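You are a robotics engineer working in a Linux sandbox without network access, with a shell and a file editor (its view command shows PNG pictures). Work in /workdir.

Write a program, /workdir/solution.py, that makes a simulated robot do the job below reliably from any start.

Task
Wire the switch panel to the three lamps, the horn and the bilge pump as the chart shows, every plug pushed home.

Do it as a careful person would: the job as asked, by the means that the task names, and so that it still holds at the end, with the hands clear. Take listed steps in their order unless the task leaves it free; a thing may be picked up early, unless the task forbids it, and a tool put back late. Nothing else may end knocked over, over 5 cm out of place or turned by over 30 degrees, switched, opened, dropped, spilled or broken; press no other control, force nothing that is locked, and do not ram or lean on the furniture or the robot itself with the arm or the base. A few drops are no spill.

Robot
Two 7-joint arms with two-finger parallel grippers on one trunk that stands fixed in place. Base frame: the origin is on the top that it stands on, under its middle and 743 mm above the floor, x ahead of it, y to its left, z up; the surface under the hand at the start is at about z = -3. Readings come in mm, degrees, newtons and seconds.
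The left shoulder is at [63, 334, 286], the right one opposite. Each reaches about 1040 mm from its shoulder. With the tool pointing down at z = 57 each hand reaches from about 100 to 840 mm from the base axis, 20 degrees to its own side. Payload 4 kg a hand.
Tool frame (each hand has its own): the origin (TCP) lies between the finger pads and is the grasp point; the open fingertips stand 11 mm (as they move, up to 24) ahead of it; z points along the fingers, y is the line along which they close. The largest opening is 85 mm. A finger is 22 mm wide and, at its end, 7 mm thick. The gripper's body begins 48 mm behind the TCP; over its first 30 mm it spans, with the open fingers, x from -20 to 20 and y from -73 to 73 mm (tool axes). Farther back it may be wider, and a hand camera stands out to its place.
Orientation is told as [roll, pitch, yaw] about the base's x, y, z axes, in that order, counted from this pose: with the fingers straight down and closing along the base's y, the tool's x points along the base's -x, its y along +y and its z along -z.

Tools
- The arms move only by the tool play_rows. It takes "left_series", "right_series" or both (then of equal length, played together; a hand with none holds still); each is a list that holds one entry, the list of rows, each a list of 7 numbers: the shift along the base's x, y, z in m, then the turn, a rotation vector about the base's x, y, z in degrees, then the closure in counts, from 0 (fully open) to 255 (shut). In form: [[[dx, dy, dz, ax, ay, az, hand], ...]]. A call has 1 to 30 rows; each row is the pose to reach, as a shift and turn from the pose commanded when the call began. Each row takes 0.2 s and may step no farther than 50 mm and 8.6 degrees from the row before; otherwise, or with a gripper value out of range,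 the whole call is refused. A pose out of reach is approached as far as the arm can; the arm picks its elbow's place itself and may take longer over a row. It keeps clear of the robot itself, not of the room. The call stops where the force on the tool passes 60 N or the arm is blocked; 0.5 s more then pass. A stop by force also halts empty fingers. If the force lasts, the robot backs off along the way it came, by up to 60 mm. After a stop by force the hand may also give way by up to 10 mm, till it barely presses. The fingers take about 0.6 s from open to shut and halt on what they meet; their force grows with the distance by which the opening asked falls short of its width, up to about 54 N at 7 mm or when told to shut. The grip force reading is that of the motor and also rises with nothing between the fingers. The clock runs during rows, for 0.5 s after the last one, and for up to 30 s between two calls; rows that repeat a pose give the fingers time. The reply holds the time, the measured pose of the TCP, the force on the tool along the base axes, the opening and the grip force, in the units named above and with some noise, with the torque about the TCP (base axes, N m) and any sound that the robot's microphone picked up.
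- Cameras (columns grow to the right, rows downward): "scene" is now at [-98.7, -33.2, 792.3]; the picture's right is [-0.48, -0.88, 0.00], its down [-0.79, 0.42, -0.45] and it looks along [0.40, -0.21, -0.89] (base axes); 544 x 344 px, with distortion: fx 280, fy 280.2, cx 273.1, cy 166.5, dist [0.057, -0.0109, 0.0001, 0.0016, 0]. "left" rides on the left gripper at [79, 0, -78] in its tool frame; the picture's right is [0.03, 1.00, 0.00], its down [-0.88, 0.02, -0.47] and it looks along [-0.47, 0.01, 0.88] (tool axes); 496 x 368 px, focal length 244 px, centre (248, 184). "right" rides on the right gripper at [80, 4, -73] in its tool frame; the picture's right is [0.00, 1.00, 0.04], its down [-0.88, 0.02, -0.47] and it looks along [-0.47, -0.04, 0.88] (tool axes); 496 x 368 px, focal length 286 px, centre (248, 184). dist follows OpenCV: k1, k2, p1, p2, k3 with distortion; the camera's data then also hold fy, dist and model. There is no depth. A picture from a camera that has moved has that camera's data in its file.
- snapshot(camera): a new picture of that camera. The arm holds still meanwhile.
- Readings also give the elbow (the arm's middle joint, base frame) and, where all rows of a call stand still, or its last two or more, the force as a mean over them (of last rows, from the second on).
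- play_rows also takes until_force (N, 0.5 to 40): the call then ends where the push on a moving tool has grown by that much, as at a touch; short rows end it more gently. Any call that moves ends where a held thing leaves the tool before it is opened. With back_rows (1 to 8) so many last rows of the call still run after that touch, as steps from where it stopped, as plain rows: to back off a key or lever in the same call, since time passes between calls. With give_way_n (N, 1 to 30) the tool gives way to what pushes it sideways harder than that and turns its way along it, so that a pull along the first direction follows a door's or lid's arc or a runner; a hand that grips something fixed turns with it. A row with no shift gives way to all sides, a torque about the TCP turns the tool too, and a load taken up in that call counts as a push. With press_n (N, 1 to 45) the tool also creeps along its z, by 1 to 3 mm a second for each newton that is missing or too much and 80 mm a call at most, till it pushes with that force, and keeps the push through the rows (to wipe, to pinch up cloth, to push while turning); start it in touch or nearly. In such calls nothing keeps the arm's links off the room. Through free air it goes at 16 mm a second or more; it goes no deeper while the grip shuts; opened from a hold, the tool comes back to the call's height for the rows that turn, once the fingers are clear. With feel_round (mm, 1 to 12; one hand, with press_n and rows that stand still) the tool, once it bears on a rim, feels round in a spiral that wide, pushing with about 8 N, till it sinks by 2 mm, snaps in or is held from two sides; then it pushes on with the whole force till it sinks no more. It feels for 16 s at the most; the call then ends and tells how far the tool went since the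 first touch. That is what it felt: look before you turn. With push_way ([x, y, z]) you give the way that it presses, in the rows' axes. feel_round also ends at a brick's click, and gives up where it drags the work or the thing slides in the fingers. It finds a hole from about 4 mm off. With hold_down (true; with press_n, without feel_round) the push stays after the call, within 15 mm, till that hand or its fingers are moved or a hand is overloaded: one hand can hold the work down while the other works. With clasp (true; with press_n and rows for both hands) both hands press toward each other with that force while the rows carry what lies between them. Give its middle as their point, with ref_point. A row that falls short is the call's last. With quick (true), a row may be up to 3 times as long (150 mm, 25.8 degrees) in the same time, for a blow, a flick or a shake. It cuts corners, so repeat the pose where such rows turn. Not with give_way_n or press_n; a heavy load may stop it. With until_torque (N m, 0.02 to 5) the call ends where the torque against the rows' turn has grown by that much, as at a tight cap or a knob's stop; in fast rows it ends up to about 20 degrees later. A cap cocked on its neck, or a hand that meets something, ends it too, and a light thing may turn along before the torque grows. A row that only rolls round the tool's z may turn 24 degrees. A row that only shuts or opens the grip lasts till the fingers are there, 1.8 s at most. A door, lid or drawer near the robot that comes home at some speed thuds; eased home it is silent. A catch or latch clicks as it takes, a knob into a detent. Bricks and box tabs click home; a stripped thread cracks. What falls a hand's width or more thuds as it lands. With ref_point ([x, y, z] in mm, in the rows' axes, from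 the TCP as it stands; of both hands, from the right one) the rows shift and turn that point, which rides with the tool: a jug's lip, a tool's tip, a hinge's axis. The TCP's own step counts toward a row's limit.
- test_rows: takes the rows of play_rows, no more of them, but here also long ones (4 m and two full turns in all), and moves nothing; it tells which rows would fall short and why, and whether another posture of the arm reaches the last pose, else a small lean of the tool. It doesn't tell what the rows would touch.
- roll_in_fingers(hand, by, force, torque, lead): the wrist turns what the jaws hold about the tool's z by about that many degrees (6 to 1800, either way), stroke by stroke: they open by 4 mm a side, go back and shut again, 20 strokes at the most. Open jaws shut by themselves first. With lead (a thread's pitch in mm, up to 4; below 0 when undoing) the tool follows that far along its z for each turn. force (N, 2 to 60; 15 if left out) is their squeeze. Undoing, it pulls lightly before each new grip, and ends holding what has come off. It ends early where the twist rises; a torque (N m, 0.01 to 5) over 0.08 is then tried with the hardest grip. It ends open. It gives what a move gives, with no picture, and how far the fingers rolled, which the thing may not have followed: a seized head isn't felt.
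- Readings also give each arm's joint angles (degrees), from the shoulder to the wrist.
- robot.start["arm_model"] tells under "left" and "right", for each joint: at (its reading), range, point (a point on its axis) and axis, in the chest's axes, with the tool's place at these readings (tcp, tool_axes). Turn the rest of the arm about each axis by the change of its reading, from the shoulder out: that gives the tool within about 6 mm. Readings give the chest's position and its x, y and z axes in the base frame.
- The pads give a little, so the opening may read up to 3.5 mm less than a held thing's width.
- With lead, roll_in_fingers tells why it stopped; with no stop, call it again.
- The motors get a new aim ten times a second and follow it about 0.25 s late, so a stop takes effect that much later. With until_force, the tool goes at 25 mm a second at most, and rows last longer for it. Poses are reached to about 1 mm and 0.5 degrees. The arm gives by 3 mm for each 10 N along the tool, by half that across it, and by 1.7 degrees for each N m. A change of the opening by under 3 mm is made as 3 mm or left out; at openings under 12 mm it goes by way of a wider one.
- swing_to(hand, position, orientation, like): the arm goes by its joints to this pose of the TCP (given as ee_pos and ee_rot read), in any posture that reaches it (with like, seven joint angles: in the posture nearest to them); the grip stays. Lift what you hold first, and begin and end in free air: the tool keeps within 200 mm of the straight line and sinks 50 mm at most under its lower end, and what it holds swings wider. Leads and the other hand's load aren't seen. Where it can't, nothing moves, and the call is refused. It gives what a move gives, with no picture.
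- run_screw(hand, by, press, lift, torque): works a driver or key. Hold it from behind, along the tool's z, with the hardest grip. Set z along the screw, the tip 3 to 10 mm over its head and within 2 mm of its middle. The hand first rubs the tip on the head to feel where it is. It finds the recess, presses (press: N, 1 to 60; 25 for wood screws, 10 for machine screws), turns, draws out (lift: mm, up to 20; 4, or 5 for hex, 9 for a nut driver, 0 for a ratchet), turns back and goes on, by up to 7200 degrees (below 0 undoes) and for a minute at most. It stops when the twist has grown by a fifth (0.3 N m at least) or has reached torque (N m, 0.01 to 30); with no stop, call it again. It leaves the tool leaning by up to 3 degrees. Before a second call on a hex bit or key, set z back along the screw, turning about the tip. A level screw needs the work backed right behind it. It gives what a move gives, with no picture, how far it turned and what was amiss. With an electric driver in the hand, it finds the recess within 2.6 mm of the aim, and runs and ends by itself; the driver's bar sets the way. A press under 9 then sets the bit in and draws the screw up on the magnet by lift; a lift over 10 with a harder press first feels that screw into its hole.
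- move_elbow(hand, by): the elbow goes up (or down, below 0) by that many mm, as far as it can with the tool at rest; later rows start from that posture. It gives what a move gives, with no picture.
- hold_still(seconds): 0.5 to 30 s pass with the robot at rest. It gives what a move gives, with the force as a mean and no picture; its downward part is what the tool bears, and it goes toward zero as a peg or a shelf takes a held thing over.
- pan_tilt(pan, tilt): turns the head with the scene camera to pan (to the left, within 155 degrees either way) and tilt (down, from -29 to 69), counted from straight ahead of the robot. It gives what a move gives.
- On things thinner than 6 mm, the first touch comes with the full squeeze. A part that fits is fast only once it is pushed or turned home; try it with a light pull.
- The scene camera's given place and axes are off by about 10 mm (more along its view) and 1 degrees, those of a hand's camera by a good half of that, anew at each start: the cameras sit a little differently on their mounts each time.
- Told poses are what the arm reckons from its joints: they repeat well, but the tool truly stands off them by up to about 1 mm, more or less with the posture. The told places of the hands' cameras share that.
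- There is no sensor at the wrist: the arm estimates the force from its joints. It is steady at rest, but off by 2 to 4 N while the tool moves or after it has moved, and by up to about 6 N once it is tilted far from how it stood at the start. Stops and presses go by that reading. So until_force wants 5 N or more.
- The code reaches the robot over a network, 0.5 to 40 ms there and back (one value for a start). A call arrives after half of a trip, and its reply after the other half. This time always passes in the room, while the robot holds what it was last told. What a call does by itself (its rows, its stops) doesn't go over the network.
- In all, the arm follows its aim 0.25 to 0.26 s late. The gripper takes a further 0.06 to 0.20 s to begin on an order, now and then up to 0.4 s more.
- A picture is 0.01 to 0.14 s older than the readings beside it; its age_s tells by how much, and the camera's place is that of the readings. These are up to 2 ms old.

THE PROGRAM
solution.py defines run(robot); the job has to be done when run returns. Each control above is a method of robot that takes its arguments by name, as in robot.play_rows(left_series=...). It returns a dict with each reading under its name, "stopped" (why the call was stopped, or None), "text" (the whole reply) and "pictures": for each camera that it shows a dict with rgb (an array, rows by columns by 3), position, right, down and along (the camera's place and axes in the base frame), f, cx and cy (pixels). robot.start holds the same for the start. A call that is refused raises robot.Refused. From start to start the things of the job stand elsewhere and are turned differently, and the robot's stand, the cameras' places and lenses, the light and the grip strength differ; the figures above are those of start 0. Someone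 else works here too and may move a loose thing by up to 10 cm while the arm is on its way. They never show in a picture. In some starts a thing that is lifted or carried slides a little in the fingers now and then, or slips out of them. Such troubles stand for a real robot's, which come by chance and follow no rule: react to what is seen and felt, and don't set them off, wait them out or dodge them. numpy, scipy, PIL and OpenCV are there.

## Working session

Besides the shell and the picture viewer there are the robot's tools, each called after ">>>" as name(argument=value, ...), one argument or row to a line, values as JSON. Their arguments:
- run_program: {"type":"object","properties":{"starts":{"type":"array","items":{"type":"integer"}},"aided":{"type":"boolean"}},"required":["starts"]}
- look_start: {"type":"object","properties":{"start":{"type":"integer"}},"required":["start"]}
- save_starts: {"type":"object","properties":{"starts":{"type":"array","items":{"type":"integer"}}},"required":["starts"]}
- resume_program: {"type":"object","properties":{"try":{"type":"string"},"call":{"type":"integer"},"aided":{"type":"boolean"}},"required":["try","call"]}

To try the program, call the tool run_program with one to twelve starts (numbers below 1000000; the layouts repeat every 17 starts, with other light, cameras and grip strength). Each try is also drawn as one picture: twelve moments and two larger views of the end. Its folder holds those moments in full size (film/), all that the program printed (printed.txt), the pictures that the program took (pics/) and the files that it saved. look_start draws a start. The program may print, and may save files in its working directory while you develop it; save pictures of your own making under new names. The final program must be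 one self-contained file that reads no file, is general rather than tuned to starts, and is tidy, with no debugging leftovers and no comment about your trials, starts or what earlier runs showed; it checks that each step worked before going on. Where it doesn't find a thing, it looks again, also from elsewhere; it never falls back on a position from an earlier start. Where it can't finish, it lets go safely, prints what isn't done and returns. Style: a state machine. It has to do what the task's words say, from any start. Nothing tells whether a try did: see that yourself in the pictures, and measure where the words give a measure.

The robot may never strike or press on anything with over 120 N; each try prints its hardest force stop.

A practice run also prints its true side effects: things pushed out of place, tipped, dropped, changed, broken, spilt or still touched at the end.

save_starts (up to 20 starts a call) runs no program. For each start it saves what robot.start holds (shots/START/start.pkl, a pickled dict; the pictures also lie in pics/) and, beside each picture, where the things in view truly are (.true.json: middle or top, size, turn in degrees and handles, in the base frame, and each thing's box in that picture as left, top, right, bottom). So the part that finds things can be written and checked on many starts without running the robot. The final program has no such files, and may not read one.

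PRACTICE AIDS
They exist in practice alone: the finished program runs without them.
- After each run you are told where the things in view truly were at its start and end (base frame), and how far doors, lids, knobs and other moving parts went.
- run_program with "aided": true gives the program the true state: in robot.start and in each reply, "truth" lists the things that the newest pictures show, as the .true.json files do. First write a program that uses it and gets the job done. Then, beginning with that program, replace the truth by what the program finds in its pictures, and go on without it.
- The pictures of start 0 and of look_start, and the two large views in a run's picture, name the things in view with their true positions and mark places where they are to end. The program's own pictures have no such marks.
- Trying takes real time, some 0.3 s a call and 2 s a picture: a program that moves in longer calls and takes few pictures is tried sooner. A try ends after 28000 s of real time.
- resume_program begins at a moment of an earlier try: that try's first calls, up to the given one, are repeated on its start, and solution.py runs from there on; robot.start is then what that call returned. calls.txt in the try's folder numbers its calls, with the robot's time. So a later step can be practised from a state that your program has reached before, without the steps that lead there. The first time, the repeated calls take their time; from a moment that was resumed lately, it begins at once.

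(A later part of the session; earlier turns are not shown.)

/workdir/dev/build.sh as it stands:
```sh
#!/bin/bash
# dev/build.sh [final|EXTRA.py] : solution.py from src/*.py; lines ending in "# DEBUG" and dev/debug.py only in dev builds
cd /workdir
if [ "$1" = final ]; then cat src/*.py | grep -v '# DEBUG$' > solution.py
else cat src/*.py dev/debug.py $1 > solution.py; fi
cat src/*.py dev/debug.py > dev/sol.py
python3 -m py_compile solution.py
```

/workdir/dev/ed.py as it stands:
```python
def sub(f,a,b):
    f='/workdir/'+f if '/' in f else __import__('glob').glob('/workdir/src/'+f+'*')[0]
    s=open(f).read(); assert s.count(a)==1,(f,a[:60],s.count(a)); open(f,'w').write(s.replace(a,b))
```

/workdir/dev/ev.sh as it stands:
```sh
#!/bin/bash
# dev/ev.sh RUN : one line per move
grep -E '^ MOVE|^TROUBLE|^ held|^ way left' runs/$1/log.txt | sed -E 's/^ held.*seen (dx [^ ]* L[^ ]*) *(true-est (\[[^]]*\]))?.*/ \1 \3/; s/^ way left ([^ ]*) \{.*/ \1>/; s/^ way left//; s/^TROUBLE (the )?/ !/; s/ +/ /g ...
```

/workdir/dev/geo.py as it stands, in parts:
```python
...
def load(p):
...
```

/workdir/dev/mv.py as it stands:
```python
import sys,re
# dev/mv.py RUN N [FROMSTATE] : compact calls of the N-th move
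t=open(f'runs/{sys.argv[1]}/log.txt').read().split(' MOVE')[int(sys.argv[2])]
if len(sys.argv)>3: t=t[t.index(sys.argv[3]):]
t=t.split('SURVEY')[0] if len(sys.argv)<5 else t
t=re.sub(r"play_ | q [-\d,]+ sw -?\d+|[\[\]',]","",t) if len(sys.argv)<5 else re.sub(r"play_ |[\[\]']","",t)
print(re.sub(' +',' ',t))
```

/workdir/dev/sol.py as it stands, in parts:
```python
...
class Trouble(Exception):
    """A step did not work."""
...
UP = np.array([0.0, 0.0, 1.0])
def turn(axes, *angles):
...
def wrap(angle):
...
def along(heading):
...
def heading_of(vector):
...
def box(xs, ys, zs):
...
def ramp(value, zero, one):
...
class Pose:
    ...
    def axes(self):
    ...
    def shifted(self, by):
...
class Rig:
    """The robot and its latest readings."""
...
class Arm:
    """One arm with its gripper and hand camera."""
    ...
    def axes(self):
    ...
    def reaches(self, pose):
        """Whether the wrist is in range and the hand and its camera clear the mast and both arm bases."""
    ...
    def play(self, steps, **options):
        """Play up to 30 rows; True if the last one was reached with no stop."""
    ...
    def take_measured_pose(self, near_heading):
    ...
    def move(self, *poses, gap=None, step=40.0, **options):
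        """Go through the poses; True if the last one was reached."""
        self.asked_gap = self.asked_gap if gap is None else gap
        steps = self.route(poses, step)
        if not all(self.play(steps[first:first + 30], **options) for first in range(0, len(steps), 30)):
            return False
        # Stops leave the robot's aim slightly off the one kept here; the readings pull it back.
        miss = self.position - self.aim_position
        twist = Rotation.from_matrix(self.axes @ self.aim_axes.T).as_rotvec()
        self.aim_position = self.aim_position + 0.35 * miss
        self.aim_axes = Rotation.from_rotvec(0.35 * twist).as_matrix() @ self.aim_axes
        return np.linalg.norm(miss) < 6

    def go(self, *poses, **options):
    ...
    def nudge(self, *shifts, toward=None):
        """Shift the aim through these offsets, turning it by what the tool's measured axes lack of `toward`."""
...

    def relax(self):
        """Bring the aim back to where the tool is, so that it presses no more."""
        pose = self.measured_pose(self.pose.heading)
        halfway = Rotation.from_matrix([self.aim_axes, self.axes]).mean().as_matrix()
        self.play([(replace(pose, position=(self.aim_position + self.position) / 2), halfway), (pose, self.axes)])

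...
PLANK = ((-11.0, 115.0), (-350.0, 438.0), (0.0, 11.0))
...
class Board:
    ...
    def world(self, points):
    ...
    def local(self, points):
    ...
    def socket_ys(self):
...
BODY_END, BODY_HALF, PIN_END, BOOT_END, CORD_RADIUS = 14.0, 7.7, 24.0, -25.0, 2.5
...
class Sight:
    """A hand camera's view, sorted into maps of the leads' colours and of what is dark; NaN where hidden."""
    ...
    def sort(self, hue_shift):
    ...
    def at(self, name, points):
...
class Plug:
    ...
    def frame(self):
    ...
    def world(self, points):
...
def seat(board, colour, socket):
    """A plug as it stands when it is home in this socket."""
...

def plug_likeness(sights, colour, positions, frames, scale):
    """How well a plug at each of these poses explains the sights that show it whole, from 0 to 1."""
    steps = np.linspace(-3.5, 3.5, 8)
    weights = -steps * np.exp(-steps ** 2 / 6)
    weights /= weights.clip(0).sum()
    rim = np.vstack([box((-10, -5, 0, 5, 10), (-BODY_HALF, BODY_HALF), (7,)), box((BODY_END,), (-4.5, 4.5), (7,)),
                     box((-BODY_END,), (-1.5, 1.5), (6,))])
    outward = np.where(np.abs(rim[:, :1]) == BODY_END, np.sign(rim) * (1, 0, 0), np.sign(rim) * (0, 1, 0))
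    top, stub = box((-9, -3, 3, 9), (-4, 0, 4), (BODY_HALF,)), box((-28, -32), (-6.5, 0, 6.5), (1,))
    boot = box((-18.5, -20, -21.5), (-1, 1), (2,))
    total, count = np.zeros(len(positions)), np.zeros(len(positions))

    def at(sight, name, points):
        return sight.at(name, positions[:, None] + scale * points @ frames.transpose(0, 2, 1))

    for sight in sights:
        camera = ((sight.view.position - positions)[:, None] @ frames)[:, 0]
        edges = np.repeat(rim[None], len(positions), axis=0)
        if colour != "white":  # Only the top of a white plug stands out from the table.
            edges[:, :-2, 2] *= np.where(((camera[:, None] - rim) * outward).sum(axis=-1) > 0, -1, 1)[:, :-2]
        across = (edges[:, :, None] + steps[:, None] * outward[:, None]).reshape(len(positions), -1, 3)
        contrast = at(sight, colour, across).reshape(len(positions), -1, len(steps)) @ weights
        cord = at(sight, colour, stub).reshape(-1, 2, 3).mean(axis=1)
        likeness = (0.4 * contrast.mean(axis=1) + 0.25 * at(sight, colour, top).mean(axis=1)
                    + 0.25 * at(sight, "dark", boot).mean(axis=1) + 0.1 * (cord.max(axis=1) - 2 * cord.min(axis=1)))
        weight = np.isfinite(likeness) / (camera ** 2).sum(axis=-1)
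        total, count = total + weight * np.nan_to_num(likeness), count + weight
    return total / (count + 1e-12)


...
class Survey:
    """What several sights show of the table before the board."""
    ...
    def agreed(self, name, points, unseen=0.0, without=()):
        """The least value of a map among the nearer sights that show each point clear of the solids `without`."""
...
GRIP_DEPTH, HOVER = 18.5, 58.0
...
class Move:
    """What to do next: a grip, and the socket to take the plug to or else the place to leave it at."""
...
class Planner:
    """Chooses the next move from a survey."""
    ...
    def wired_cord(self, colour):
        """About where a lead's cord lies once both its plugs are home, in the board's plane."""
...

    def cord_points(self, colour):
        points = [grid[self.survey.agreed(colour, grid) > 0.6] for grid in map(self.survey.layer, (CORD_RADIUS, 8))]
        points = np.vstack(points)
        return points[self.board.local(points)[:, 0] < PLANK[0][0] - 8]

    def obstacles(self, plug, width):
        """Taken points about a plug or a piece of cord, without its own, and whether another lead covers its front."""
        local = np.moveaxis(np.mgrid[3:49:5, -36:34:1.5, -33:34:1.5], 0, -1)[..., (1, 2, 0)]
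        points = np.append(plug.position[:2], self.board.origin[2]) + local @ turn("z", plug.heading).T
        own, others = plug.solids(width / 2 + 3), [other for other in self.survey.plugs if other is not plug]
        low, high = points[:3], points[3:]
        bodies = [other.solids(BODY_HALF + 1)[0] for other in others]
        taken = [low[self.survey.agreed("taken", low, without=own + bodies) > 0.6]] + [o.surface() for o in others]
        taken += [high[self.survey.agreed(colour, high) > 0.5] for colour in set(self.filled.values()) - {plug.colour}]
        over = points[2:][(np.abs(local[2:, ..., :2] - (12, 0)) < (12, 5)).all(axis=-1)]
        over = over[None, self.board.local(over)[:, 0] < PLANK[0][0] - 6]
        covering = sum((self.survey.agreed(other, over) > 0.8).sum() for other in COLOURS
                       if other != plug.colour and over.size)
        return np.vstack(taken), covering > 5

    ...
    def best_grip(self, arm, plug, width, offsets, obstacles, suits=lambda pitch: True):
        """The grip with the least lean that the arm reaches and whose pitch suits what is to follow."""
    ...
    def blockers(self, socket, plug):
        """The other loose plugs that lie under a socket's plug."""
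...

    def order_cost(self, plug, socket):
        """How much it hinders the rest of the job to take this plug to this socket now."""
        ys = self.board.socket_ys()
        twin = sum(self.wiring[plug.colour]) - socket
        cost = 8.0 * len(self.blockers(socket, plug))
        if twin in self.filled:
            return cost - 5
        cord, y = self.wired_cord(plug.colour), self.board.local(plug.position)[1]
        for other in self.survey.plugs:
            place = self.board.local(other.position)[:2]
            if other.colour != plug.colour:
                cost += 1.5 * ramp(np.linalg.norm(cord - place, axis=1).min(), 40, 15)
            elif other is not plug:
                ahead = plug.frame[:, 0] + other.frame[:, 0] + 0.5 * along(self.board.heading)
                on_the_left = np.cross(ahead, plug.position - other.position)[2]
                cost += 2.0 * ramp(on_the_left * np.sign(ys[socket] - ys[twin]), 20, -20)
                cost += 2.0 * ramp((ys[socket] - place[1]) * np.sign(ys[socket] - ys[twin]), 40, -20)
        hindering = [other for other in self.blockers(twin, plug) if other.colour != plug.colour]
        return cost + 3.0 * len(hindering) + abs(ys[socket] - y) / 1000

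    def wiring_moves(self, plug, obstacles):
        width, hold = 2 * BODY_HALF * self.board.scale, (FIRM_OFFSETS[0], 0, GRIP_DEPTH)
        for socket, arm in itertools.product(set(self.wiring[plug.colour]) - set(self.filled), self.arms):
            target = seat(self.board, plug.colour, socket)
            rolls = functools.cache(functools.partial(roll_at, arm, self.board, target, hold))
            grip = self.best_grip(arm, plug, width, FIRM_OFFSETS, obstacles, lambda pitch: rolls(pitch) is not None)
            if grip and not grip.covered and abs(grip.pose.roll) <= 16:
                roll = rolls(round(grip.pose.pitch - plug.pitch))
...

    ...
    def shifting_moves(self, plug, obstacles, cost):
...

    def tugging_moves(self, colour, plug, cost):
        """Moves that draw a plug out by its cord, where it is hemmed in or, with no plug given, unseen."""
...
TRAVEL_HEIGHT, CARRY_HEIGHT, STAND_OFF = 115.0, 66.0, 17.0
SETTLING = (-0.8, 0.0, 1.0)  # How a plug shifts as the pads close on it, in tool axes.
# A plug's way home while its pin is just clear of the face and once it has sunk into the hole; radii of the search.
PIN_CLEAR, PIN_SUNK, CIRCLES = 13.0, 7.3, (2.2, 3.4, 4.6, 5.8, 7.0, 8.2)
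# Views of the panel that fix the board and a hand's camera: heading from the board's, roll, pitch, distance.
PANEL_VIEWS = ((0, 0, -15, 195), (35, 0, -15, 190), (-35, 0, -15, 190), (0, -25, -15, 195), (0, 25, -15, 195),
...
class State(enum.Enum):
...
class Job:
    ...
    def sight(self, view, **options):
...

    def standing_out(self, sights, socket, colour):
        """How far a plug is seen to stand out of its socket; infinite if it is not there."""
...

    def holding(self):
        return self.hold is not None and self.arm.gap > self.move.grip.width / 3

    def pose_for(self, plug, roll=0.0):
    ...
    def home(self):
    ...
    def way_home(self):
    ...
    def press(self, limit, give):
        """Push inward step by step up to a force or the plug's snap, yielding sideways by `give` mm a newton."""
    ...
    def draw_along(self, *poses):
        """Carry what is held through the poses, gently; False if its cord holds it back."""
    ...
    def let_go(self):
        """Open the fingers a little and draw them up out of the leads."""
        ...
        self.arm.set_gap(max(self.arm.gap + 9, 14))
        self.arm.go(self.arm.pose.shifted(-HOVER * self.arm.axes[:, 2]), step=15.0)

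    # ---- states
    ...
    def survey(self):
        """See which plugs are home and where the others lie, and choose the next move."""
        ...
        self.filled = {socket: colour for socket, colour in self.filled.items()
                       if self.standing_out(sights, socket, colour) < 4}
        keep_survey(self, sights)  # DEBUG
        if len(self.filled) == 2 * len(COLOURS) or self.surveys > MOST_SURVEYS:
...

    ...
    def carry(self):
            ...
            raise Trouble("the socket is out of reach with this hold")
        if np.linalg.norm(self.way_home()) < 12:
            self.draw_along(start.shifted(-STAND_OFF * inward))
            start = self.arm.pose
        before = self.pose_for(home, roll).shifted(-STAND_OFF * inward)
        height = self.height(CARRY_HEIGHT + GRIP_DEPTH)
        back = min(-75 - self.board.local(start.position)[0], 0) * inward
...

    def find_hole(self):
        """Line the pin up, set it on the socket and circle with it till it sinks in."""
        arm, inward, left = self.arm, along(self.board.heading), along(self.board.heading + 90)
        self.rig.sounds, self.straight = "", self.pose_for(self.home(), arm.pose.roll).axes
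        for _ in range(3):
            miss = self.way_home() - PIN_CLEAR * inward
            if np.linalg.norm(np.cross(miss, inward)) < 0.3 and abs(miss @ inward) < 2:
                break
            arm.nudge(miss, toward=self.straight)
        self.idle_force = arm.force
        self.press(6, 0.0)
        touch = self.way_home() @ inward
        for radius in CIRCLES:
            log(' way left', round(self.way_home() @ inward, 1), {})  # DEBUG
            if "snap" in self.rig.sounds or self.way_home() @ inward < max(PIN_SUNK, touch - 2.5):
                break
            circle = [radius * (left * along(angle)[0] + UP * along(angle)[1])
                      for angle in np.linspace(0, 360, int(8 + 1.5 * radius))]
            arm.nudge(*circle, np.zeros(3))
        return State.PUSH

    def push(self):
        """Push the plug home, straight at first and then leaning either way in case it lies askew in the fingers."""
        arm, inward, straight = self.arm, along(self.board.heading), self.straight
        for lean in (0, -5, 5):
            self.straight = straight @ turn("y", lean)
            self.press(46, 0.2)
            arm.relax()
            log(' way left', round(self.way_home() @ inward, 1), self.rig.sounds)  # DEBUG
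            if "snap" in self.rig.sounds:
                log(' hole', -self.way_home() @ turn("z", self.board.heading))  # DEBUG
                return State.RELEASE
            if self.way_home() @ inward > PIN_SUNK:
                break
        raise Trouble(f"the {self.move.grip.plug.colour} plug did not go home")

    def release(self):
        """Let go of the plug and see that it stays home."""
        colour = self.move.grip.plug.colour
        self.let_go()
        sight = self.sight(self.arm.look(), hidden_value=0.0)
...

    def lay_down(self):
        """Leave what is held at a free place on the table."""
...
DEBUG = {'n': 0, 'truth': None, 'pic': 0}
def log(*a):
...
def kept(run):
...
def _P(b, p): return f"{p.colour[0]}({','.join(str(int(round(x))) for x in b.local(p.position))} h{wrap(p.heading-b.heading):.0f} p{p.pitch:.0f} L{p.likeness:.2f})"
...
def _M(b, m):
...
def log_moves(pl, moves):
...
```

```bash
cd /workdir && sed -i "s/|^ wiring//" dev/ev.sh; for s in 1 10 4; do dev/ev.sh 014_start$s | cut -c1-200; done
```

```text
1.0 l r(-42,154,8 h9 p-1 L0.88) w15 a-4 g29 r0 p-1 c0.5 -> 0 dx -1.8 L0.85 [-0.2 -0.2 -0.3] 8.1> 7.8> 8.0> 8.1> 8.2> 8.0> 1.0 snap
-4.5 l r(-51,214,8 h22 p0 L0.88) w15 a-4 g29 r0 p0 c0.5 -> 5 dx 0.7 L0.82 [-0.2 -0.5 0.4] 7.2> 0.5 snap
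1.0 l w(-78,-61,8 h22 p0 L0.91) w15 a-4 g29 r0 p0 c0.6 -> 7 dx -1.8 L0.38 [ 0.6 -0.1 0.2] 8.5> 7.4> 7.0> 1.0 snap
-4.4 l w(-99,-24,9 h-56 p3 L0.89) w15 a-4 g29 r0 p3 c0.6 -> 2 dx -1.2 L0.42 [-1.2 -0.9 1.9] 7.1> 0.8 snap !white plug is not home
-4.4 l w(-17,0,37 h0 p0 L0.92) w15 a-4 g29 r0 p0 c0.6 -> 2 dx 0.7 L0.45 [-0.3 -0.7 3.6] 9.4> 8.6> 8.8> 9.2> 8.8> 9.0> 1.4 snap
0.8 l b(-90,-223,8 h5 p0 L0.85) w15 a-4 g29 r0 p0 c0.7 -> 3 dx 0.5 L0.65 [ 0.9 -0.2 1.2] 9.3> 9.0> 9.0> 9.0> 9.5> 9.6> 2.0 snap
-4.4 l b(-126,-219,8 h-62 p0 L0.84) w15 a-4 g29 r0 p0 c0.6 -> 8 dx -0.5 L0.62 [ 0.7 -0.6 0.4] 9.2> 8.8> 8.7> 8.7> 8.8> 8.8> 1.9 snap
0.8 l g(-78,78,8 h0 p0 L0.87) w15 a-4 g27 r0 p0 c0.7 -> 4 dx -0.2 L0.77 [ 1.1 -0.1 0.7] 9.9> 9.4> 9.6> 9.6> 9.7> 9.7> 2.0 snap !green plug is not home
0.8 l g(-103,-102,8 h-66 p0 L0.89) w15 a-4 g29 r0 p0 c0.6 -> 9 dx 1.2 L0.60 [ 0.2 -0.6 0.8] 9.9> 9.6> 9.6> 9.7> 9.6> 9.6> 1.5 snap
-4.4 l g(-15,-97,38 h-2 p-2 L0.87) w15 a-4 g29 r0 p-2 c0.6 -> 4 !cord holds the plug back
0.9 r y(-159,259,8 h13 p0 L0.88) w15 a-4 g29 r0 p0 c0.7 -> 1 dx 1.2 L0.83 [ 1.7 -0. 0.3] 9.9> 9.0> 9.0> 9.2> 9.7> 10.1> 2.4 snap
-3.9 l y(-134,252,8 h73 p0 L0.88) w15 a-4 g25 r4 p0 c1.1 -> 6 dx 0.5 L0.84 [ 1.1 -1.2 -0.3] 8.3> 7.8> 8.1> 8.0> 7.8> 8.4> 0.8 snap !no loose plug can be taken !no loose plug can be taken !no loose plu
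-0.1 r g(-26,-73,21 h97 p0 L0.56) w15 a-4 g25 r-12 p0 c2.9 cov -> g(-118,-124,8 h45 p0 L0.00) !green plug is not where it was seen !no loose plug can be taken !no loose plug can be taken

4.1 l w(-60,-18,8 h-2 p0 L0.89) w16 a-4 g30 r0 p0 c0.6 -> 7 dx -3.5 L0.42 [ 0.3 -0.9 0.7] 9.4> 8.3> 7.9> 7.7> 7.5> 7.2> 1.5 snap !white plug is not home
0.7 r b(-31,-181,8 h-6 p-1 L0.89) w16 a-4 g30 r0 p-1 c0.5 -> 3 dx -0.8 L0.60 [ 0.7 -0. 1. ] 9.3> 9.0> 8.1> 7.8> 7.5> 7.3> 1.7 snap
-4.3 r b(-79,-222,9 h-48 p-3 L0.86) w16 a-0 g30 r0 p-3 c0.7 -> 8 dx -0.3 L0.53 [ 1.5 -0.2 0.3] 10.9> 10.3> 9.8> 9.5> 9.4> 9.5> 3.2 snap
0.9 r g(-51,37,8 h-9 p0 L0.90) w16 a-4 g30 r0 p0 c0.6 -> 9 dx -0.3 L0.59 [ 0.1 -0. 1.1] 8.8> 8.1> 7.8> 7.6> 7.2> 1.2 snap
-4.5 r g(-109,-106,8 h59 p0 L0.92) w16 a-4 g30 r0 p0 c0.5 -> 4 dx -0.3 L0.72 [ 0.3 -0.2 1.2] 8.9> 8.2> 7.8> 7.7> 7.5> 7.3> 1.3 snap
2.4 r r(-157,143,8 h-35 p0 L0.85) w16 a-4 g30 r0 p0 c0.7 -> 0 dx 2.0 L0.82 [ 0.9 -0.6 1.1] 10.0> 9.3> 8.9> 8.7> 8.5> 8.4> 2.0 snap
-4.2 l r(-49,170,8 h7 p0 L0.90) w16 a-8 g30 r0 p0 c0.8 -> 5 !fingers met something on the way down
-3.4 r r(-48,170,8 h7 p0 L0.88) w16 a-4 g27 r0 p0 c1.5 -> 5 dx 1.5 L0.79 [ 0.8 -0.5 0.1] 9.4> 8.6> 8.2> 8.1> 7.9> 7.6> 1.5 snap
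0.5 r w(-184,-6,8 h-96 p0 L0.95) w16 a-4 g30 r0 p0 c0.5 -> 2 dx -3.2 L0.39 [-0.7 0.2 1.2] 8.5> 8.3> 8.0> 7.8> 7.6> 7.5> 0.7 snap !white plug is not home
0.6 r w(-16,194,36 h3 p-4 L0.90) w16 a-4 g30 r0 p-4 c0.6 -> 7 !white plug is not where it was seen
0.6 r w(-17,0,38 h1 p0 L0.93) w16 a-4 g30 r0 p0 c0.6 -> 2 !cord holds the plug back
0.6 r w(-15,194,33 h-0 p0 L0.89) w16 a-4 g30 r0 p0 c0.6 -> 7 !cord holds the plug back
1.1 r y(-53,285,8 h18 p0 L0.89) w16 a-4 g27 r0 p0 c0.9 -> 1 dx 2.0 L0.83 [ 0.2 -0.5 0.9] 8.8> 8.2> 8.0> 7.9> 7.8> 7.7> 1.2 snap
-3.6 r y(-26,255,8 h31 p0 L0.87) w16 a-12 g30 r-4 p-5 c1.4 -> 6 dx 2.0 L0.84 [ 1.1 -0.1 1.5] 10.0> 9.4> 9.2> 8.8> 8.8> 9.1> 10.3  !yellow plug did not go home
-4.3 r y(-152,298,8 h69 p0 L0.87) w16 a-4 g30 r0 p0 c0.7 -> 6 dx -0.8 L0.83 [-0.3 -0. 0.6] 9.1> 8.1> 7.7> 7.6> 7.4> 7.4> 0.6 snap
1.8 r w(-154,85,8 h110 p0 L0.93) w16 a-4 g30 r0 p0 c0.7 -> 7 dx -5.3 L0.45 [-1.6 -0.3 2.8] 8.6> 8.6> 8.0> 7.0> 3.3  3.1  3.6  !white plug did not go home
0.6 r w(-187,136,8 h59 p0 L0.94) w16 a-4 g30 r0 p0 c0.6 -> 7 dx -3.5 L0.42 [-0.7 -0.5 0.8] 8.6> 7.8> 7.4> 7.0> 0.7 snap !white plug is not home

2.2 l r(-96,126,8 h-32 p0 L0.88) w15 a-4 g29 r0 p0 c0.6 -> 0 dx -0.7 L0.77 [0.4 0.2 0.2] 8.2> 8.0> 7.9> 7.7> 7.5> 7.2> 1.3 snap
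-3.3 l r(-85,250,8 h46 p0 L0.90) w15 a-4 g29 r0 p0 c0.7 -> 5 dx -2.0 L0.60 [-0.1 0.9 0.9] 8.9> 8.6> 7.8> 7.8> 7.7> 8.1> 8.6  !red plug did not go home
-3.4 l r(-149,252,8 h40 p0 L0.89) w15 a-4 g29 r0 p0 c0.7 -> 5 dx -0.5 L0.56 [ 0.2 0.3 -0.6] 9.7> 9.4> 8.6> 8.3> 8.1> 8.0> 3.8  1.6 snap
3.0 l w(-38,-77,8 h6 p0 L0.93) w15 a-4 g29 r0 p0 c0.6 -> 7 dx -1.3 L0.37 [0.6 0. 0.7] 8.9> 8.7> 8.5> 8.3> 8.3> 8.3> 1.0 snap
-4.4 l w(-109,-39,8 h-65 p3 L0.92) w15 a-4 g29 r0 p3 c0.6 -> 2 dx 0.2 L0.38 [-0.8 0.3 1.7] 7.1> 3.5  0.0 snap
-2.5 l r(-16,371,37 h4 p-1 L0.70) w15 a-4 g29 r16 p-11 c1.8 -> 5 !cord holds the plug back
-1.9 l r(-14,373,35 h7 p-2 L0.75) w15 a-3 g29 r8 p-22 c2.7 -> 5 !cord holds the plug back
-0.5 l r(-11,376,30 h5 p-8 L0.80) w15 a-4 g29 r16 p-18 c3.7 -> 5 !cord holds the plug back
0.5 l r(-16,369,37 h-1 p0 L0.65) w15 a-4 g27 r16 p-10 c4.8 -> 5 !cord holds the plug back
0.7 l b(-80,-225,8 h-7 p0 L0.86) w15 a-4 g29 r0 p0 c0.5 -> 3 dx -1.7 L0.48 [0.4 0.5 0.1] 8.7> 8.0> 7.9> 7.7> 7.5> 7.3> 1.3 snap
-4.5 l b(-103,-228,7 h-59 p0 L0.80) w15 a-4 g29 r0 p0 c0.5 -> 8 dx 0.7 L0.54 [ 1.6 0.3 -0.3] 10.0> 9.1> 8.8> 8.3> 8.3> 8.3> 2.0 snap
3.0 l r(-103,269,2 h86 p0 L0.00) w7 a0 g16 r0 p5 c1.2 -> r(-168,262,2 h86 p0 L0.00)
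1.9 l r(-13,374,34 h6 p-5 L0.80) w15 a-19 g29 r16 p-15 c6.7 -> r(-158,252,8 h6 p0 L0.00)
2.5 l r(-14,374,35 h8 p-3 L0.80) w15 a-18 g25 r8 p-23 c8.0 -> r(-158,252,8 h8 p0 L0.00)
3.3 l r(-11,376,32 h5 p-3 L0.81) w15 a-18 g25 r12 p-23 c9.6 -> r(-158,252,8 h5 p0 L0.00)
3.5 l y(-116,356,8 h6 p0 L0.82) w15 a-4 g29 r4 p-10 c1.2 -> 6 dx 0.5 L0.80 [ 0.4 0.6 -0. ] 8.5> 8.4> 7.9> 7.5> 7.2> 1.4 snap
1.8 l y(-74,270,2 h29 p0 L0.00) w7 a0 g21 r0 p0 c1.8 -> y(-136,249,2 h29 p0 L0.00) !left hand did not get there !left hand did not get there !left hand did not get there !left hand did not get there !
```

```bash
cd /workdir && cat > dev/sv.py <<'E'
import sys; sys.path.insert(0,'dev')
from sol import *
# dev/sv.py RUN:TAG:INDEX[:views] ... -> view/sv.png (turned so that the board is at the top)
I=[];C={}
for a in sys.argv[1:]:
    r,tag,i,*w=a.split(':');C.setdefault(r,None);C[r]=C[r] or kept('runs/'+r);k=[k for k in C[r] if k['tag']==tag][int(i)]
    V=sorted(k['views'],key=lambda v:-k['board'].local(v.position)[1]) if 'views' in k else [k['view']]
    I+=[V[int(j)].rgb[::-1,::-1] for j in (w[0] if w else range(len(V)))]
n=3 if len(I)>4 or len(I)==3 else min(2,len(I));I+=[0*I[0]]*(-len(I)%n)
cv2.imwrite('view/sv.png',np.vstack([np.hstack(I[j:j+n]) for j in range(0,len(I),n)])[...,::-1])
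E
python3 dev/sv.py 014_start4:survey:-1:01 014_start10:survey:-1:12 014_start1:survey:-1:12; python3 dev/mv.py 014_start4 17 GRASP all | cut -c1-170 | head -24;  grep -h hole runs/014*/log.txt | tr -d '\n' | sed 's/ hole//g; s/  */ /g'
```

```text
GRASP
 #541 t835.0 move_ l 264.4, 88.1, 259.0 0.1, 5.0, -75.6 F 2.6, 1.0, -0.6 g 84.8 q -5,40,-96,106,-140,-86,-24 sw 55 
 #542 t838.5 l 730.5, 127.5, 77.3 0.2, 0.1, -46.5 F 1.3, 0.8, -0.8 g 21.2 q 5,77,-67,30,-115,-89,13 sw 67 
 #544 t839.3 l 729.9, 127.4, 68.7 0.2, 0.0, -46.5 F 1.4, 1.4, -0.7 g 21.2 q 4,78,-67,31,-114,-88,12 sw 67 
 #545 t841.8 l 729.8, 128.1, 18.8 0.0, -0.1, -46.2 F 1.9, 0.8, 0.4 g 21.2 q 3,81,-66,34,-114,-84,10 sw 67 until_force 
 #546 t843.1 l 729.8, 128.0, 18.7 0.0, -0.1, -46.2 F 2.1, 0.8, 0.3 g 3.6 q 3,81,-66,34,-114,-84,10 sw 67 
LAY_DOWN
 #547 t843.9 l 729.6, 128.3, 24.5 0.0, -0.1, -46.2 F 1.8, 0.3, -1.8 g 3.6 q 3,81,-67,34,-114,-84,10 sw 67 until_force 
 #548 t846.9 l 703.3, 165.9, 30.6 -0.1, -1.1, -46.8 F 4.4, -2.8, -0.9 g 3.6 q -5,78,-69,50,-112,-80,5 sw 67 until_force stopped in row 4 (left hand): the force on the too
 #549 t849.1 l 703.4, 163.1, 31.2 -0.3, -1.3, -46.9 F 0.7, -2.0, -0.7 g 14.4 q -5,78,-69,50,-112,-80,5 sw 67 
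 #550 t850.4 l 701.6, 162.2, 83.3 -0.5, -1.3, -47.1 F 7.0, -8.0, -6.0 g 14.4 q -5,74,-70,48,-115,-85,6 sw 67 
TROUBLE the left hand did not get there
RECOVER
SURVEY
 #551 t851.8 l 667.9, 146.9, 69.4 -7.2, 5.9, -57.2 F 7.0, -5.9, -7.8 g 84.4 q 0,77,-69,39,-118,-95,19 sw 68 stopped in row 5 (left hand): the arm was blocked; the command
TROUBLE the left hand did not get there
RECOVER
SURVEY
 #552 t853.7 l 662.8, 140.3, 95.6 -7.1, 12.1, -69.1 F 8.9, -3.9, -8.8 g 84.8 q 8,77,-66,28,-115,-104,33 sw 66 stopped in row 7 (left hand): the arm was blocked; the comma
TROUBLE the left hand did not get there
RECOVER
SURVEY
 #553 t855.3 l 659.8, 142.5, 94.6 -3.0, 15.9, -75.0 F 9.2, -4.0, -8.9 g 84.8 q 9,75,-63,35,-113,-102,34 sw 62 stopped in row 6 (left hand): the arm was blocked; the comma
TROUBLE the left hand did not get there
 [-1. 0.3 -0.1] [-0.5 -0. -0.1] [-1. 0.4 0.1] [-0.8 0.4 0.1] [-1.4 0.4 -2.7] [-2. 0.2 -0.8] [-1.9 0.5 -0.4] [-2. 0.3 -0.6] [-1.5 0.5 -0.5] [-2.4 -0.3 -0.6] [-0.8 0.1 0.1] [-1.5 0.5 -1.2] [-1.7 -0.5 0.6] [-3.2 -0.5 1.4] [-1.2 -0.6 -0.3] [-1.3 -0.7 -0.5] [-2. -0.6 -0.6] [-1.5 0. -1.1] [-0.7 -0.5 -0.5] [-1.2 -0.5 -1. ] [-0.6 -0.2 -0.5] [-0.7 -0.3 -0.7] [-1.3 -0.3 0.6] [-1.6 -0.5 0.2] [-1. -0.6 -0. ] [-0. -0.1 -1.2] [-1.3 -0.3 -0.6] [-2. -0.2 0.5] [-1.4 0. -0.3]
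```

View /workdir/view/sv.png

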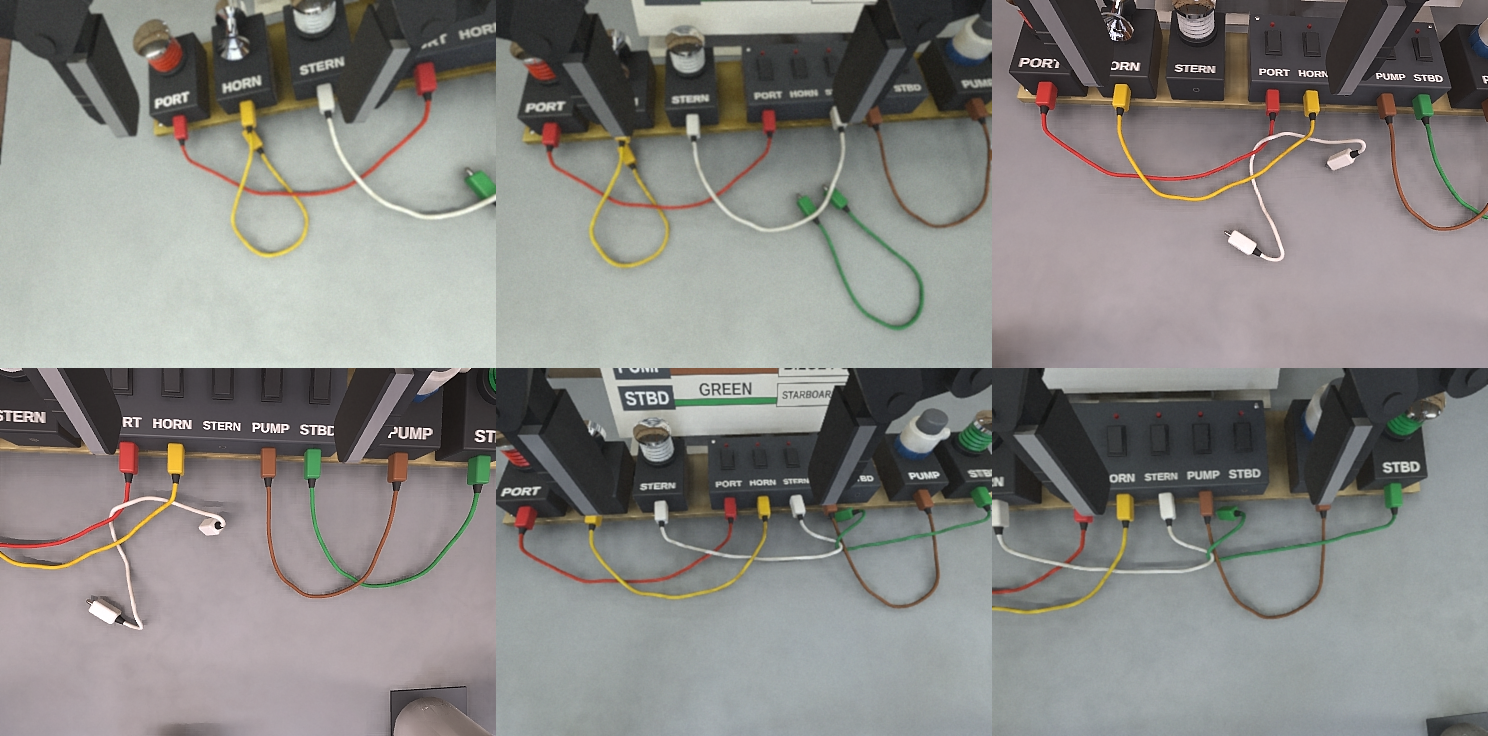

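```bash
cd /workdir
python3 - <<'E'
import sys;sys.path.insert(0,'dev')
from ed import sub
open('dev/ed.py','a').write('''def cut(f,a,b,new):
    f=__import__('glob').glob('/workdir/src/'+f+'*')[0]
    s=open(f).read(); i=s.index(a); j=s.index(b,i) if b else len(s); open(f,'w').write(s[:i]+new+s[j:])
''')
import importlib,ed;importlib.reload(ed);from ed import cut
cut('70','    def find_hole(self):','    def lay_down(self):','''    def find_hole(self):
        """Line the pin up, set it on the socket's rim and circle with it so that it settles in the middle."""
        arm, inward, left = self.arm, along(self.board.heading), along(self.board.heading + 90)
        for _ in range(3):
            miss = self.way_home() - PIN_CLEAR * inward
            if np.linalg.norm(np.cross(miss, inward)) < 0.3 and abs(miss @ inward) < 2:
                break
            arm.nudge(miss, toward=self.straight)
        self.idle_force = arm.force
        self.press(6, 0.0)
        arm.nudge(*[min(1.5 + angle / 300, 3.4) * along(angle)[:2] @ (left, UP) for angle in range(0, 860, 36)],
                  np.zeros(3))
        log(' way left', round(self.way_home() @ inward, 1), {})  # DEBUG
        return State.PUSH

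    def push(self):
        """Push the plug till it snaps home: straight, then after feeling round, then leaning in case it lies askew."""
        arm, inward, straight = self.arm, along(self.board.heading), self.straight
        for attempt, lean in enumerate((0, 0, -5, -10, 5)):
            outside = self.way_home() @ inward > PIN_SUNK
            if outside and attempt > 1 or not self.holding():
                break
            if attempt == 1:
                if not outside:
                    continue
                arm.feel_round(inward)
                log(' way left', 'felt', {})  # DEBUG
            self.straight = straight @ turn("y", lean)
            if attempt:
                arm.pivot(self.board.sockets()[self.move.socket], self.straight)
            self.press(46, 0.2)
            arm.relax()
            log(' way left', round(self.way_home() @ inward, 1), self.rig.sounds)  # DEBUG
            if "snap" in self.rig.sounds:
                log(' hole', -self.way_home() @ turn("z", self.board.heading))  # DEBUG
                return State.RELEASE
        raise Trouble(f"the {self.move.grip.plug.colour} plug did not snap home")

    def release(self):
        """Let go of the plug that is home."""
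        self.filled[self.move.socket] = self.move.grip.plug.colour
        self.let_go()
        return State.SURVEY

''')
sub('70','''# A plug's way home while its pin is just clear of the face and once it has sunk into the hole; radii of the search.
PIN_CLEAR, PIN_SUNK, CIRCLES = 13.0, 7.3, (2.2, 3.4, 4.6, 5.8, 7.0, 8.2)
''','''# A plug's way home while its pin is just clear of the face, and once it has sunk into the hole.
PIN_CLEAR, PIN_SUNK = 13.0, 6.5
''')
sub('70','(-0.8, 0.0, 1.0)','(-1.0, 0.0, 0.7)')
sub('70','''        if np.linalg.norm(self.way_home()) < 12:
            self.draw_along(start.shifted(-STAND_OFF * inward))
            start = self.arm.pose
        before = self.pose_for(home, roll).shifted(-STAND_OFF * inward)
''','''        self.rig.sounds, self.straight, self.idle_force = "", start.axes, self.arm.force
        if np.linalg.norm(self.way_home()) < 12:
            return State.PUSH
        before = self.pose_for(home, roll).shifted(-STAND_OFF * inward)
        self.straight = before.axes
''')
cut('70','    def standing_out(','    def holding(','')
sub('70','''                       if self.standing_out(sights, socket, colour) < 4}
''','''                       if not is_missing(sights, seat(self.board, colour, socket))}
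''')
sub('70','''        self.arm.go(self.arm.pose.shifted(-HOVER * self.arm.axes[:, 2]), step=15.0)
''','''        self.arm.withdraw(HOVER)
''')
sub('50','''def plug_likeness(''','''def is_missing(sights, plug):
    """Whether sights show the place of a plug and none of them shows its colour there."""
    top = plug.world(box((-8, -4, 0, 4, 8), (-3, 0, 3), (BODY_HALF,)))[None]
    return np.fmax.reduce([sight.at(plug.colour, top).mean() for sight in sights]) < 0.2


def plug_likeness(''')
sub('20','''    def relax(self):
''','''    def pivot(self, point, axes):
        """Turn the tool about a point until it has these axes."""
        swing = Rotation.from_matrix(axes @ self.axes.T).as_rotvec()
        turns = Rotation.from_rotvec(np.linspace(0.25, 1, 4)[:, None] * swing).as_matrix()
        self.play([(replace(self.pose, position=point + part @ (self.aim_position - point)), part @ self.aim_axes)
                   for part in turns])

    def feel_round(self, way):
        """Press what is held this way and let it feel for a hole."""
        self.play([(replace(self.pose, position=self.aim_position), self.aim_axes)] * 11,
                  press_n=26, feel_round=7, push_way=way.tolist())
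        self.take_measured_pose(self.pose.heading)

    def withdraw(self, distance):
        """Draw the fingers back along their length, giving way to any cord that has caught on them."""
        top = self.pose.shifted(-distance * self.axes[:, 2])
        for _ in range(5):
            if self.move(top, step=15.0):
                return
            slack = 25 * along(heading_of(self.force))
            self.move(self.pose.shifted(slack - 10 * UP), step=10.0)
            top = top.shifted(slack)
        raise Trouble(f"the {self.hand} hand is caught")

    def relax(self):
''')
sub('20','''        miss = self.position - self.aim_position
        twist = Rotation.from_matrix(self.axes @ self.aim_axes.T).as_rotvec()
        self.aim_position = self.aim_position + 0.35 * miss
        self.aim_axes = Rotation.from_rotvec(0.35 * twist).as_matrix() @ self.aim_axes
''','''        miss = self.position - self.aim_position
        share = 1.0 if np.linalg.norm(miss) > 3 and np.linalg.norm(self.force) < 5 else 0.35
        twist = Rotation.from_matrix(self.axes @ self.aim_axes.T).as_rotvec()
        self.aim_position = self.aim_position + share * miss
        self.aim_axes = Rotation.from_rotvec(share * twist).as_matrix() @ self.aim_axes
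''')
cut('60','    def order_cost(','    def wiring_moves(','''    def fences_in(self, colour, lead, position, margin=0.0):
        """Whether the loop of one colour encloses a part of a lead that would hook into it on the way to its sockets."""
        loop, ends = (np.sort(self.board.socket_ys()[list(self.wiring[key])]) for key in (colour, lead))
        outline = np.vstack([self.wired_cord(colour), [(0, y) for y in loop]]).astype(np.float32)
        inside = cv2.pointPolygonTest(outline, self.board.local(position)[:2].tolist(), True) > -margin
        return inside and (loop[0] > ends[1] or loop[1] < ends[0])

    def fenced(self, lead, position):
        return any(self.fences_in(colour, lead, position)
                   for colour, sockets in self.wiring.items() if set(sockets) <= set(self.filled))

    def order_cost(self, plug, socket):
        """How much it hinders the rest of the job to take this plug to this socket now."""
        ys = self.board.socket_ys()
        twin = sum(self.wiring[plug.colour]) - socket
        closing, side, cord = twin in self.filled, np.sign(ys[socket] - ys[twin]), self.wired_cord(plug.colour)
        cost = 8.0 * len(self.blockers(socket, plug)) + 8.0 * self.fenced(plug.colour, plug.position) - 3.0 * closing
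        for other in self.survey.plugs:
            place = self.board.local(other.position)[:2]
            if other.colour != plug.colour:
                cost += 1.5 * ramp(np.linalg.norm(cord - place, axis=1).min(), 40, 15)
                cost += (8.0 if closing else 0.5) * self.fences_in(plug.colour, other.colour, other.position, 15)
            elif other is not plug:
                ahead = plug.frame[:, 0] + other.frame[:, 0] + 0.5 * along(self.board.heading)
                on_the_left = np.cross(ahead, plug.position - other.position)[2]
                cost += 2.0 * ramp(on_the_left * side, 20, -20) + 6.0 * ramp((ys[socket] - place[1]) * side, 150, 0)
        return cost

''')
cut('60','    def tugging_moves(',None,'''    def cord_pieces(self, colour, end):
        """Straight pieces of a lead's cord that lie on the table, from those nearest to a point on."""
        points = self.cord_points(colour, (CORD_RADIUS, 7))
        plugs = [plug for plug in self.survey.plugs if plug.colour == colour]
        for plug in plugs + [seat(self.board, colour, socket) for socket in self.wiring[colour] if socket in self.filled]:
            points = points[np.linalg.norm((points - plug.position)[:, :2], axis=1) > (28 if plug.likeness else 70)]
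        tried = []
        for point in points[np.argsort(np.linalg.norm(points - end, axis=1))]:
            if len(tried) == 24:
                break
            if any(np.linalg.norm(point - place) < 14 for place in tried):
                continue
            tried.append(point)
            near = points[np.linalg.norm(points - point, axis=1) < 14]
            middle = near.mean(axis=0)
            if len(near) >= 8 and np.linalg.norm((middle - point)[:2]) < 4:
                line = np.linalg.svd((near - middle)[:, :2])[2][0]
                heading = self.board.heading + float(wrap(2 * (heading_of(line) - self.board.heading))) / 2
                yield Plug(colour, np.append(middle[:2], self.board.origin[2] + CORD_RADIUS), heading)

    def tugging_moves(self, colour, end, cost):
        """Moves that draw a lead's end away from where it is hemmed in or hidden, by a free piece of its cord."""
        others = [self.cord_points(other, (3, 11, 19, 27, 35)) for other in set(self.filled.values()) - {colour}]
        others = cKDTree(np.vstack(others + [self.board.origin])[:, :2])
        lengths = np.arange(10.0, 91.0, 5.0)
        for piece in self.cord_pieces(colour, end):
            paths = piece.position + turn("z", np.arange(0, 360, 20))[:, None, :, 0] * lengths[:, None]
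            depth = -self.board.local(paths)[..., 0]
            free = np.cumprod((others.query(paths[..., :2])[0] > 19) & (depth > 55) & (depth < 280), axis=1)
            remoteness = np.linalg.norm(piece.position - end)
            gains = free * (np.linalg.norm(paths - end, axis=-1) - remoteness + 0.2 * (depth - depth[0, 0]))
            if gains.max() < 25 or self.fenced(colour, piece.position):
                continue
            place = replace(piece, position=paths.reshape(-1, 3)[gains.argmax()])
            obstacles = self.obstacles(piece, 2 * CORD_RADIUS + 2)[0], False
            for arm in self.arms:
                grip = self.best_grip(arm, piece, 2 * CORD_RADIUS + 2, (0.0,), obstacles)
                if grip and arm.reaches(grip.pose.shifted(place.position - piece.position)):
                    yield Move(cost + grip.cost + remoteness / 80 + 1.5 * ramp(gains.max(), 80, 25), grip, place=place)

    def hidden_end(self, colour):
        """The likeliest place of a plug that is not seen: where its cord comes nearest to the board."""
        points = self.cord_points(colour, (CORD_RADIUS, 7))
        for plug in self.survey.plugs:
            points = points[(np.linalg.norm(points - plug.position, axis=1) > 45) | (plug.colour != colour)]
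        return max(points, key=lambda point: self.board.local(point)[0], default=self.board.origin)

    def next_move(self, active):
        """The cheapest move; changing from the `active` arm costs a little."""
        moves, stuck = [], []

        def cheapest():
            return min((move.cost for move in moves), default=np.inf)

        obstacles = {id(plug): self.obstacles(plug, 2 * BODY_HALF * self.board.scale) for plug in self.survey.plugs}
        for plug in self.survey.plugs:
            direct = list(self.wiring_moves(plug, obstacles[id(plug)]))
            begun = any(socket in self.filled for socket in self.wiring[plug.colour])
            moves += direct
            if min((move.grip.cost for move in direct), default=np.inf) > 3 or self.fenced(plug.colour, plug.position):
                stuck.append((plug, 0.0 if begun else 4.0))
            elif begun:
                stuck += [(other, 3.0) for other in self.blockers(direct[0].socket, plug)]
        for plug, cost in stuck:
            if cost < cheapest() and not self.fenced(plug.colour, plug.position):
                moves += self.shifting_moves(plug, obstacles[id(plug)], cost)
            if cost + 2 < cheapest():
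                moves += self.tugging_moves(plug.colour, plug.world(np.array([BOOT_END, 0, 0])), cost + 1.0)
        for colour, sockets in self.wiring.items():
            known = sum(plug.colour == colour for plug in self.survey.plugs) + len(set(sockets) & set(self.filled))
            if known < 2 and cheapest() > 7:
                moves += self.tugging_moves(colour, self.hidden_end(colour), 6.0)
        log_moves(self, moves)  # DEBUG
        return min(moves, key=lambda move: move.cost + 0.15 * (move.grip.arm is not active), default=None)
''')
cut('60','    def cord_points(','    def obstacles(','''    def cord_points(self, colour, heights):
        points = np.vstack([grid[self.survey.agreed(colour, grid) > 0.6] for grid in map(self.survey.layer, heights)])
        return points[self.board.local(points)[:, 0] < PLANK[0][0] - 8]

''')
E
dev/build.sh; cat > dev/replay.py <<'E'
import sys,pickle,time;sys.path.insert(0,'dev')
from sol import *
import sol
from types import SimpleNamespace as NS
_C={}
def planner(run,i,**over):
    if run not in _C: _C[run]=[k for k in kept('runs/'+run) if k['tag']=='survey']
    k={**_C[run][i],**over};b=k['board']
    rig=Rig(NS(start=pickle.load(open('shots/0/start.pkl','rb'))));arms=[Arm(rig,h) for h in k['workers']]
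    O=[Sight(v,b,k['shift']) for v in k['views']]
    return Planner(Survey(O,b,[seat(b,c,s) for s,c in k['filled'].items()]),arms,k['wiring'],k['filled'],k['failures']),k
if __name__=='__main__':
    for a in sys.argv[1:]:
        r,i=a.split(':');P,k=planner(r,int(i));t=time.time();P.next_move(P.arms[0]);print(a,'%.1fs'%(time.time()-t),sorted(k['filled']),*[sol._P(P.board,p) for p in P.survey.plugs])
        for m in sorted(DEBUG['moves'],key=lambda m:m.cost)[:4]:print('   ',sol._M(P.board,m))
E
python3 dev/replay.py 014_start4:-1 014_start4:0 014_start1:7
```

```text
014_start4:-1 1.5s [0, 2, 3, 6, 7, 8] r(-15,373,37 h4 p-4 L0.81) y(-37,287,8 h24 p0 L0.83) g(-119,16,8 h34 p-1 L0.83) g(-127,56,8 h27 p0 L0.77)
    2.9 l y(-143,234,2 h-3 p0 L0.00) w7 a0 g21 r0 p0 c0.7 -> y(-230,211,2 h-3 p0 L0.00)
    3.0 l y(-155,316,2 h34 p0 L0.00) w7 a0 g21 r0 p0 c0.7 -> y(-237,353,2 h34 p0 L0.00)
    3.0 l y(-159,238,2 h-27 p0 L0.00) w7 a0 g21 r0 p0 c0.7 -> y(-245,214,2 h-27 p0 L0.00)
    3.1 l y(-167,306,2 h43 p0 L0.00) w7 a0 g21 r0 p0 c0.7 -> y(-256,313,2 h43 p0 L0.00)
014_start4:0 0.2s [] r(-96,126,8 h-32 p0 L0.88) r(-93,263,8 h2 p0 L0.88) y(-83,301,8 h-5 p0 L0.82) y(-117,357,8 h6 p0 L0.80) w(-64,-145,8 h5 p-1 L0.93) w(-38,-77,8 h6 p0 L0.94) b(-80,-224,7 h-7 p0 L0.86) b(-103,-276,8 h-6 p0 L0.85) g(-128,56,7 h29 p0 L0.86) g(-130,-2,8 h37 p-1 L0.87)
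    2.1 l r(-96,126,8 h-32 p0 L0.88) w15 a-4 g29 r0 p0 c0.6 -> 0
    3.2 l w(-38,-77,8 h6 p0 L0.94) w15 a-4 g29 r0 p0 c0.6 -> 7
    3.2 l r(-93,263,8 h2 p0 L0.88) w15 a-4 g29 r0 p0 c0.7 -> 5
    3.5 l y(-83,301,8 h-5 p0 L0.82) w15 a-4 g29 r0 p-5 c0.9 -> 1
014_start1:7 0.1s [0, 2, 3, 5, 7, 8] y(-150,319,8 h-2 p0 L0.89) y(-159,259,8 h12 p0 L0.88) g(-78,78,8 h0 p0 L0.87)
    2.7 r y(-159,259,8 h12 p0 L0.88) w15 a-4 g29 r0 p0 c0.7 -> 1
    2.9 l y(-159,259,8 h12 p0 L0.88) w15 a-4 g29 r0 p10 c0.9 -> 1
    4.9 l y(-150,319,8 h-2 p0 L0.89) w15 a-4 g29 r0 p10 c0.9 -> 1
    5.0 r y(-150,319,8 h-2 p0 L0.89) w15 a-4 g29 r4 p0 c1.0 -> 1
```

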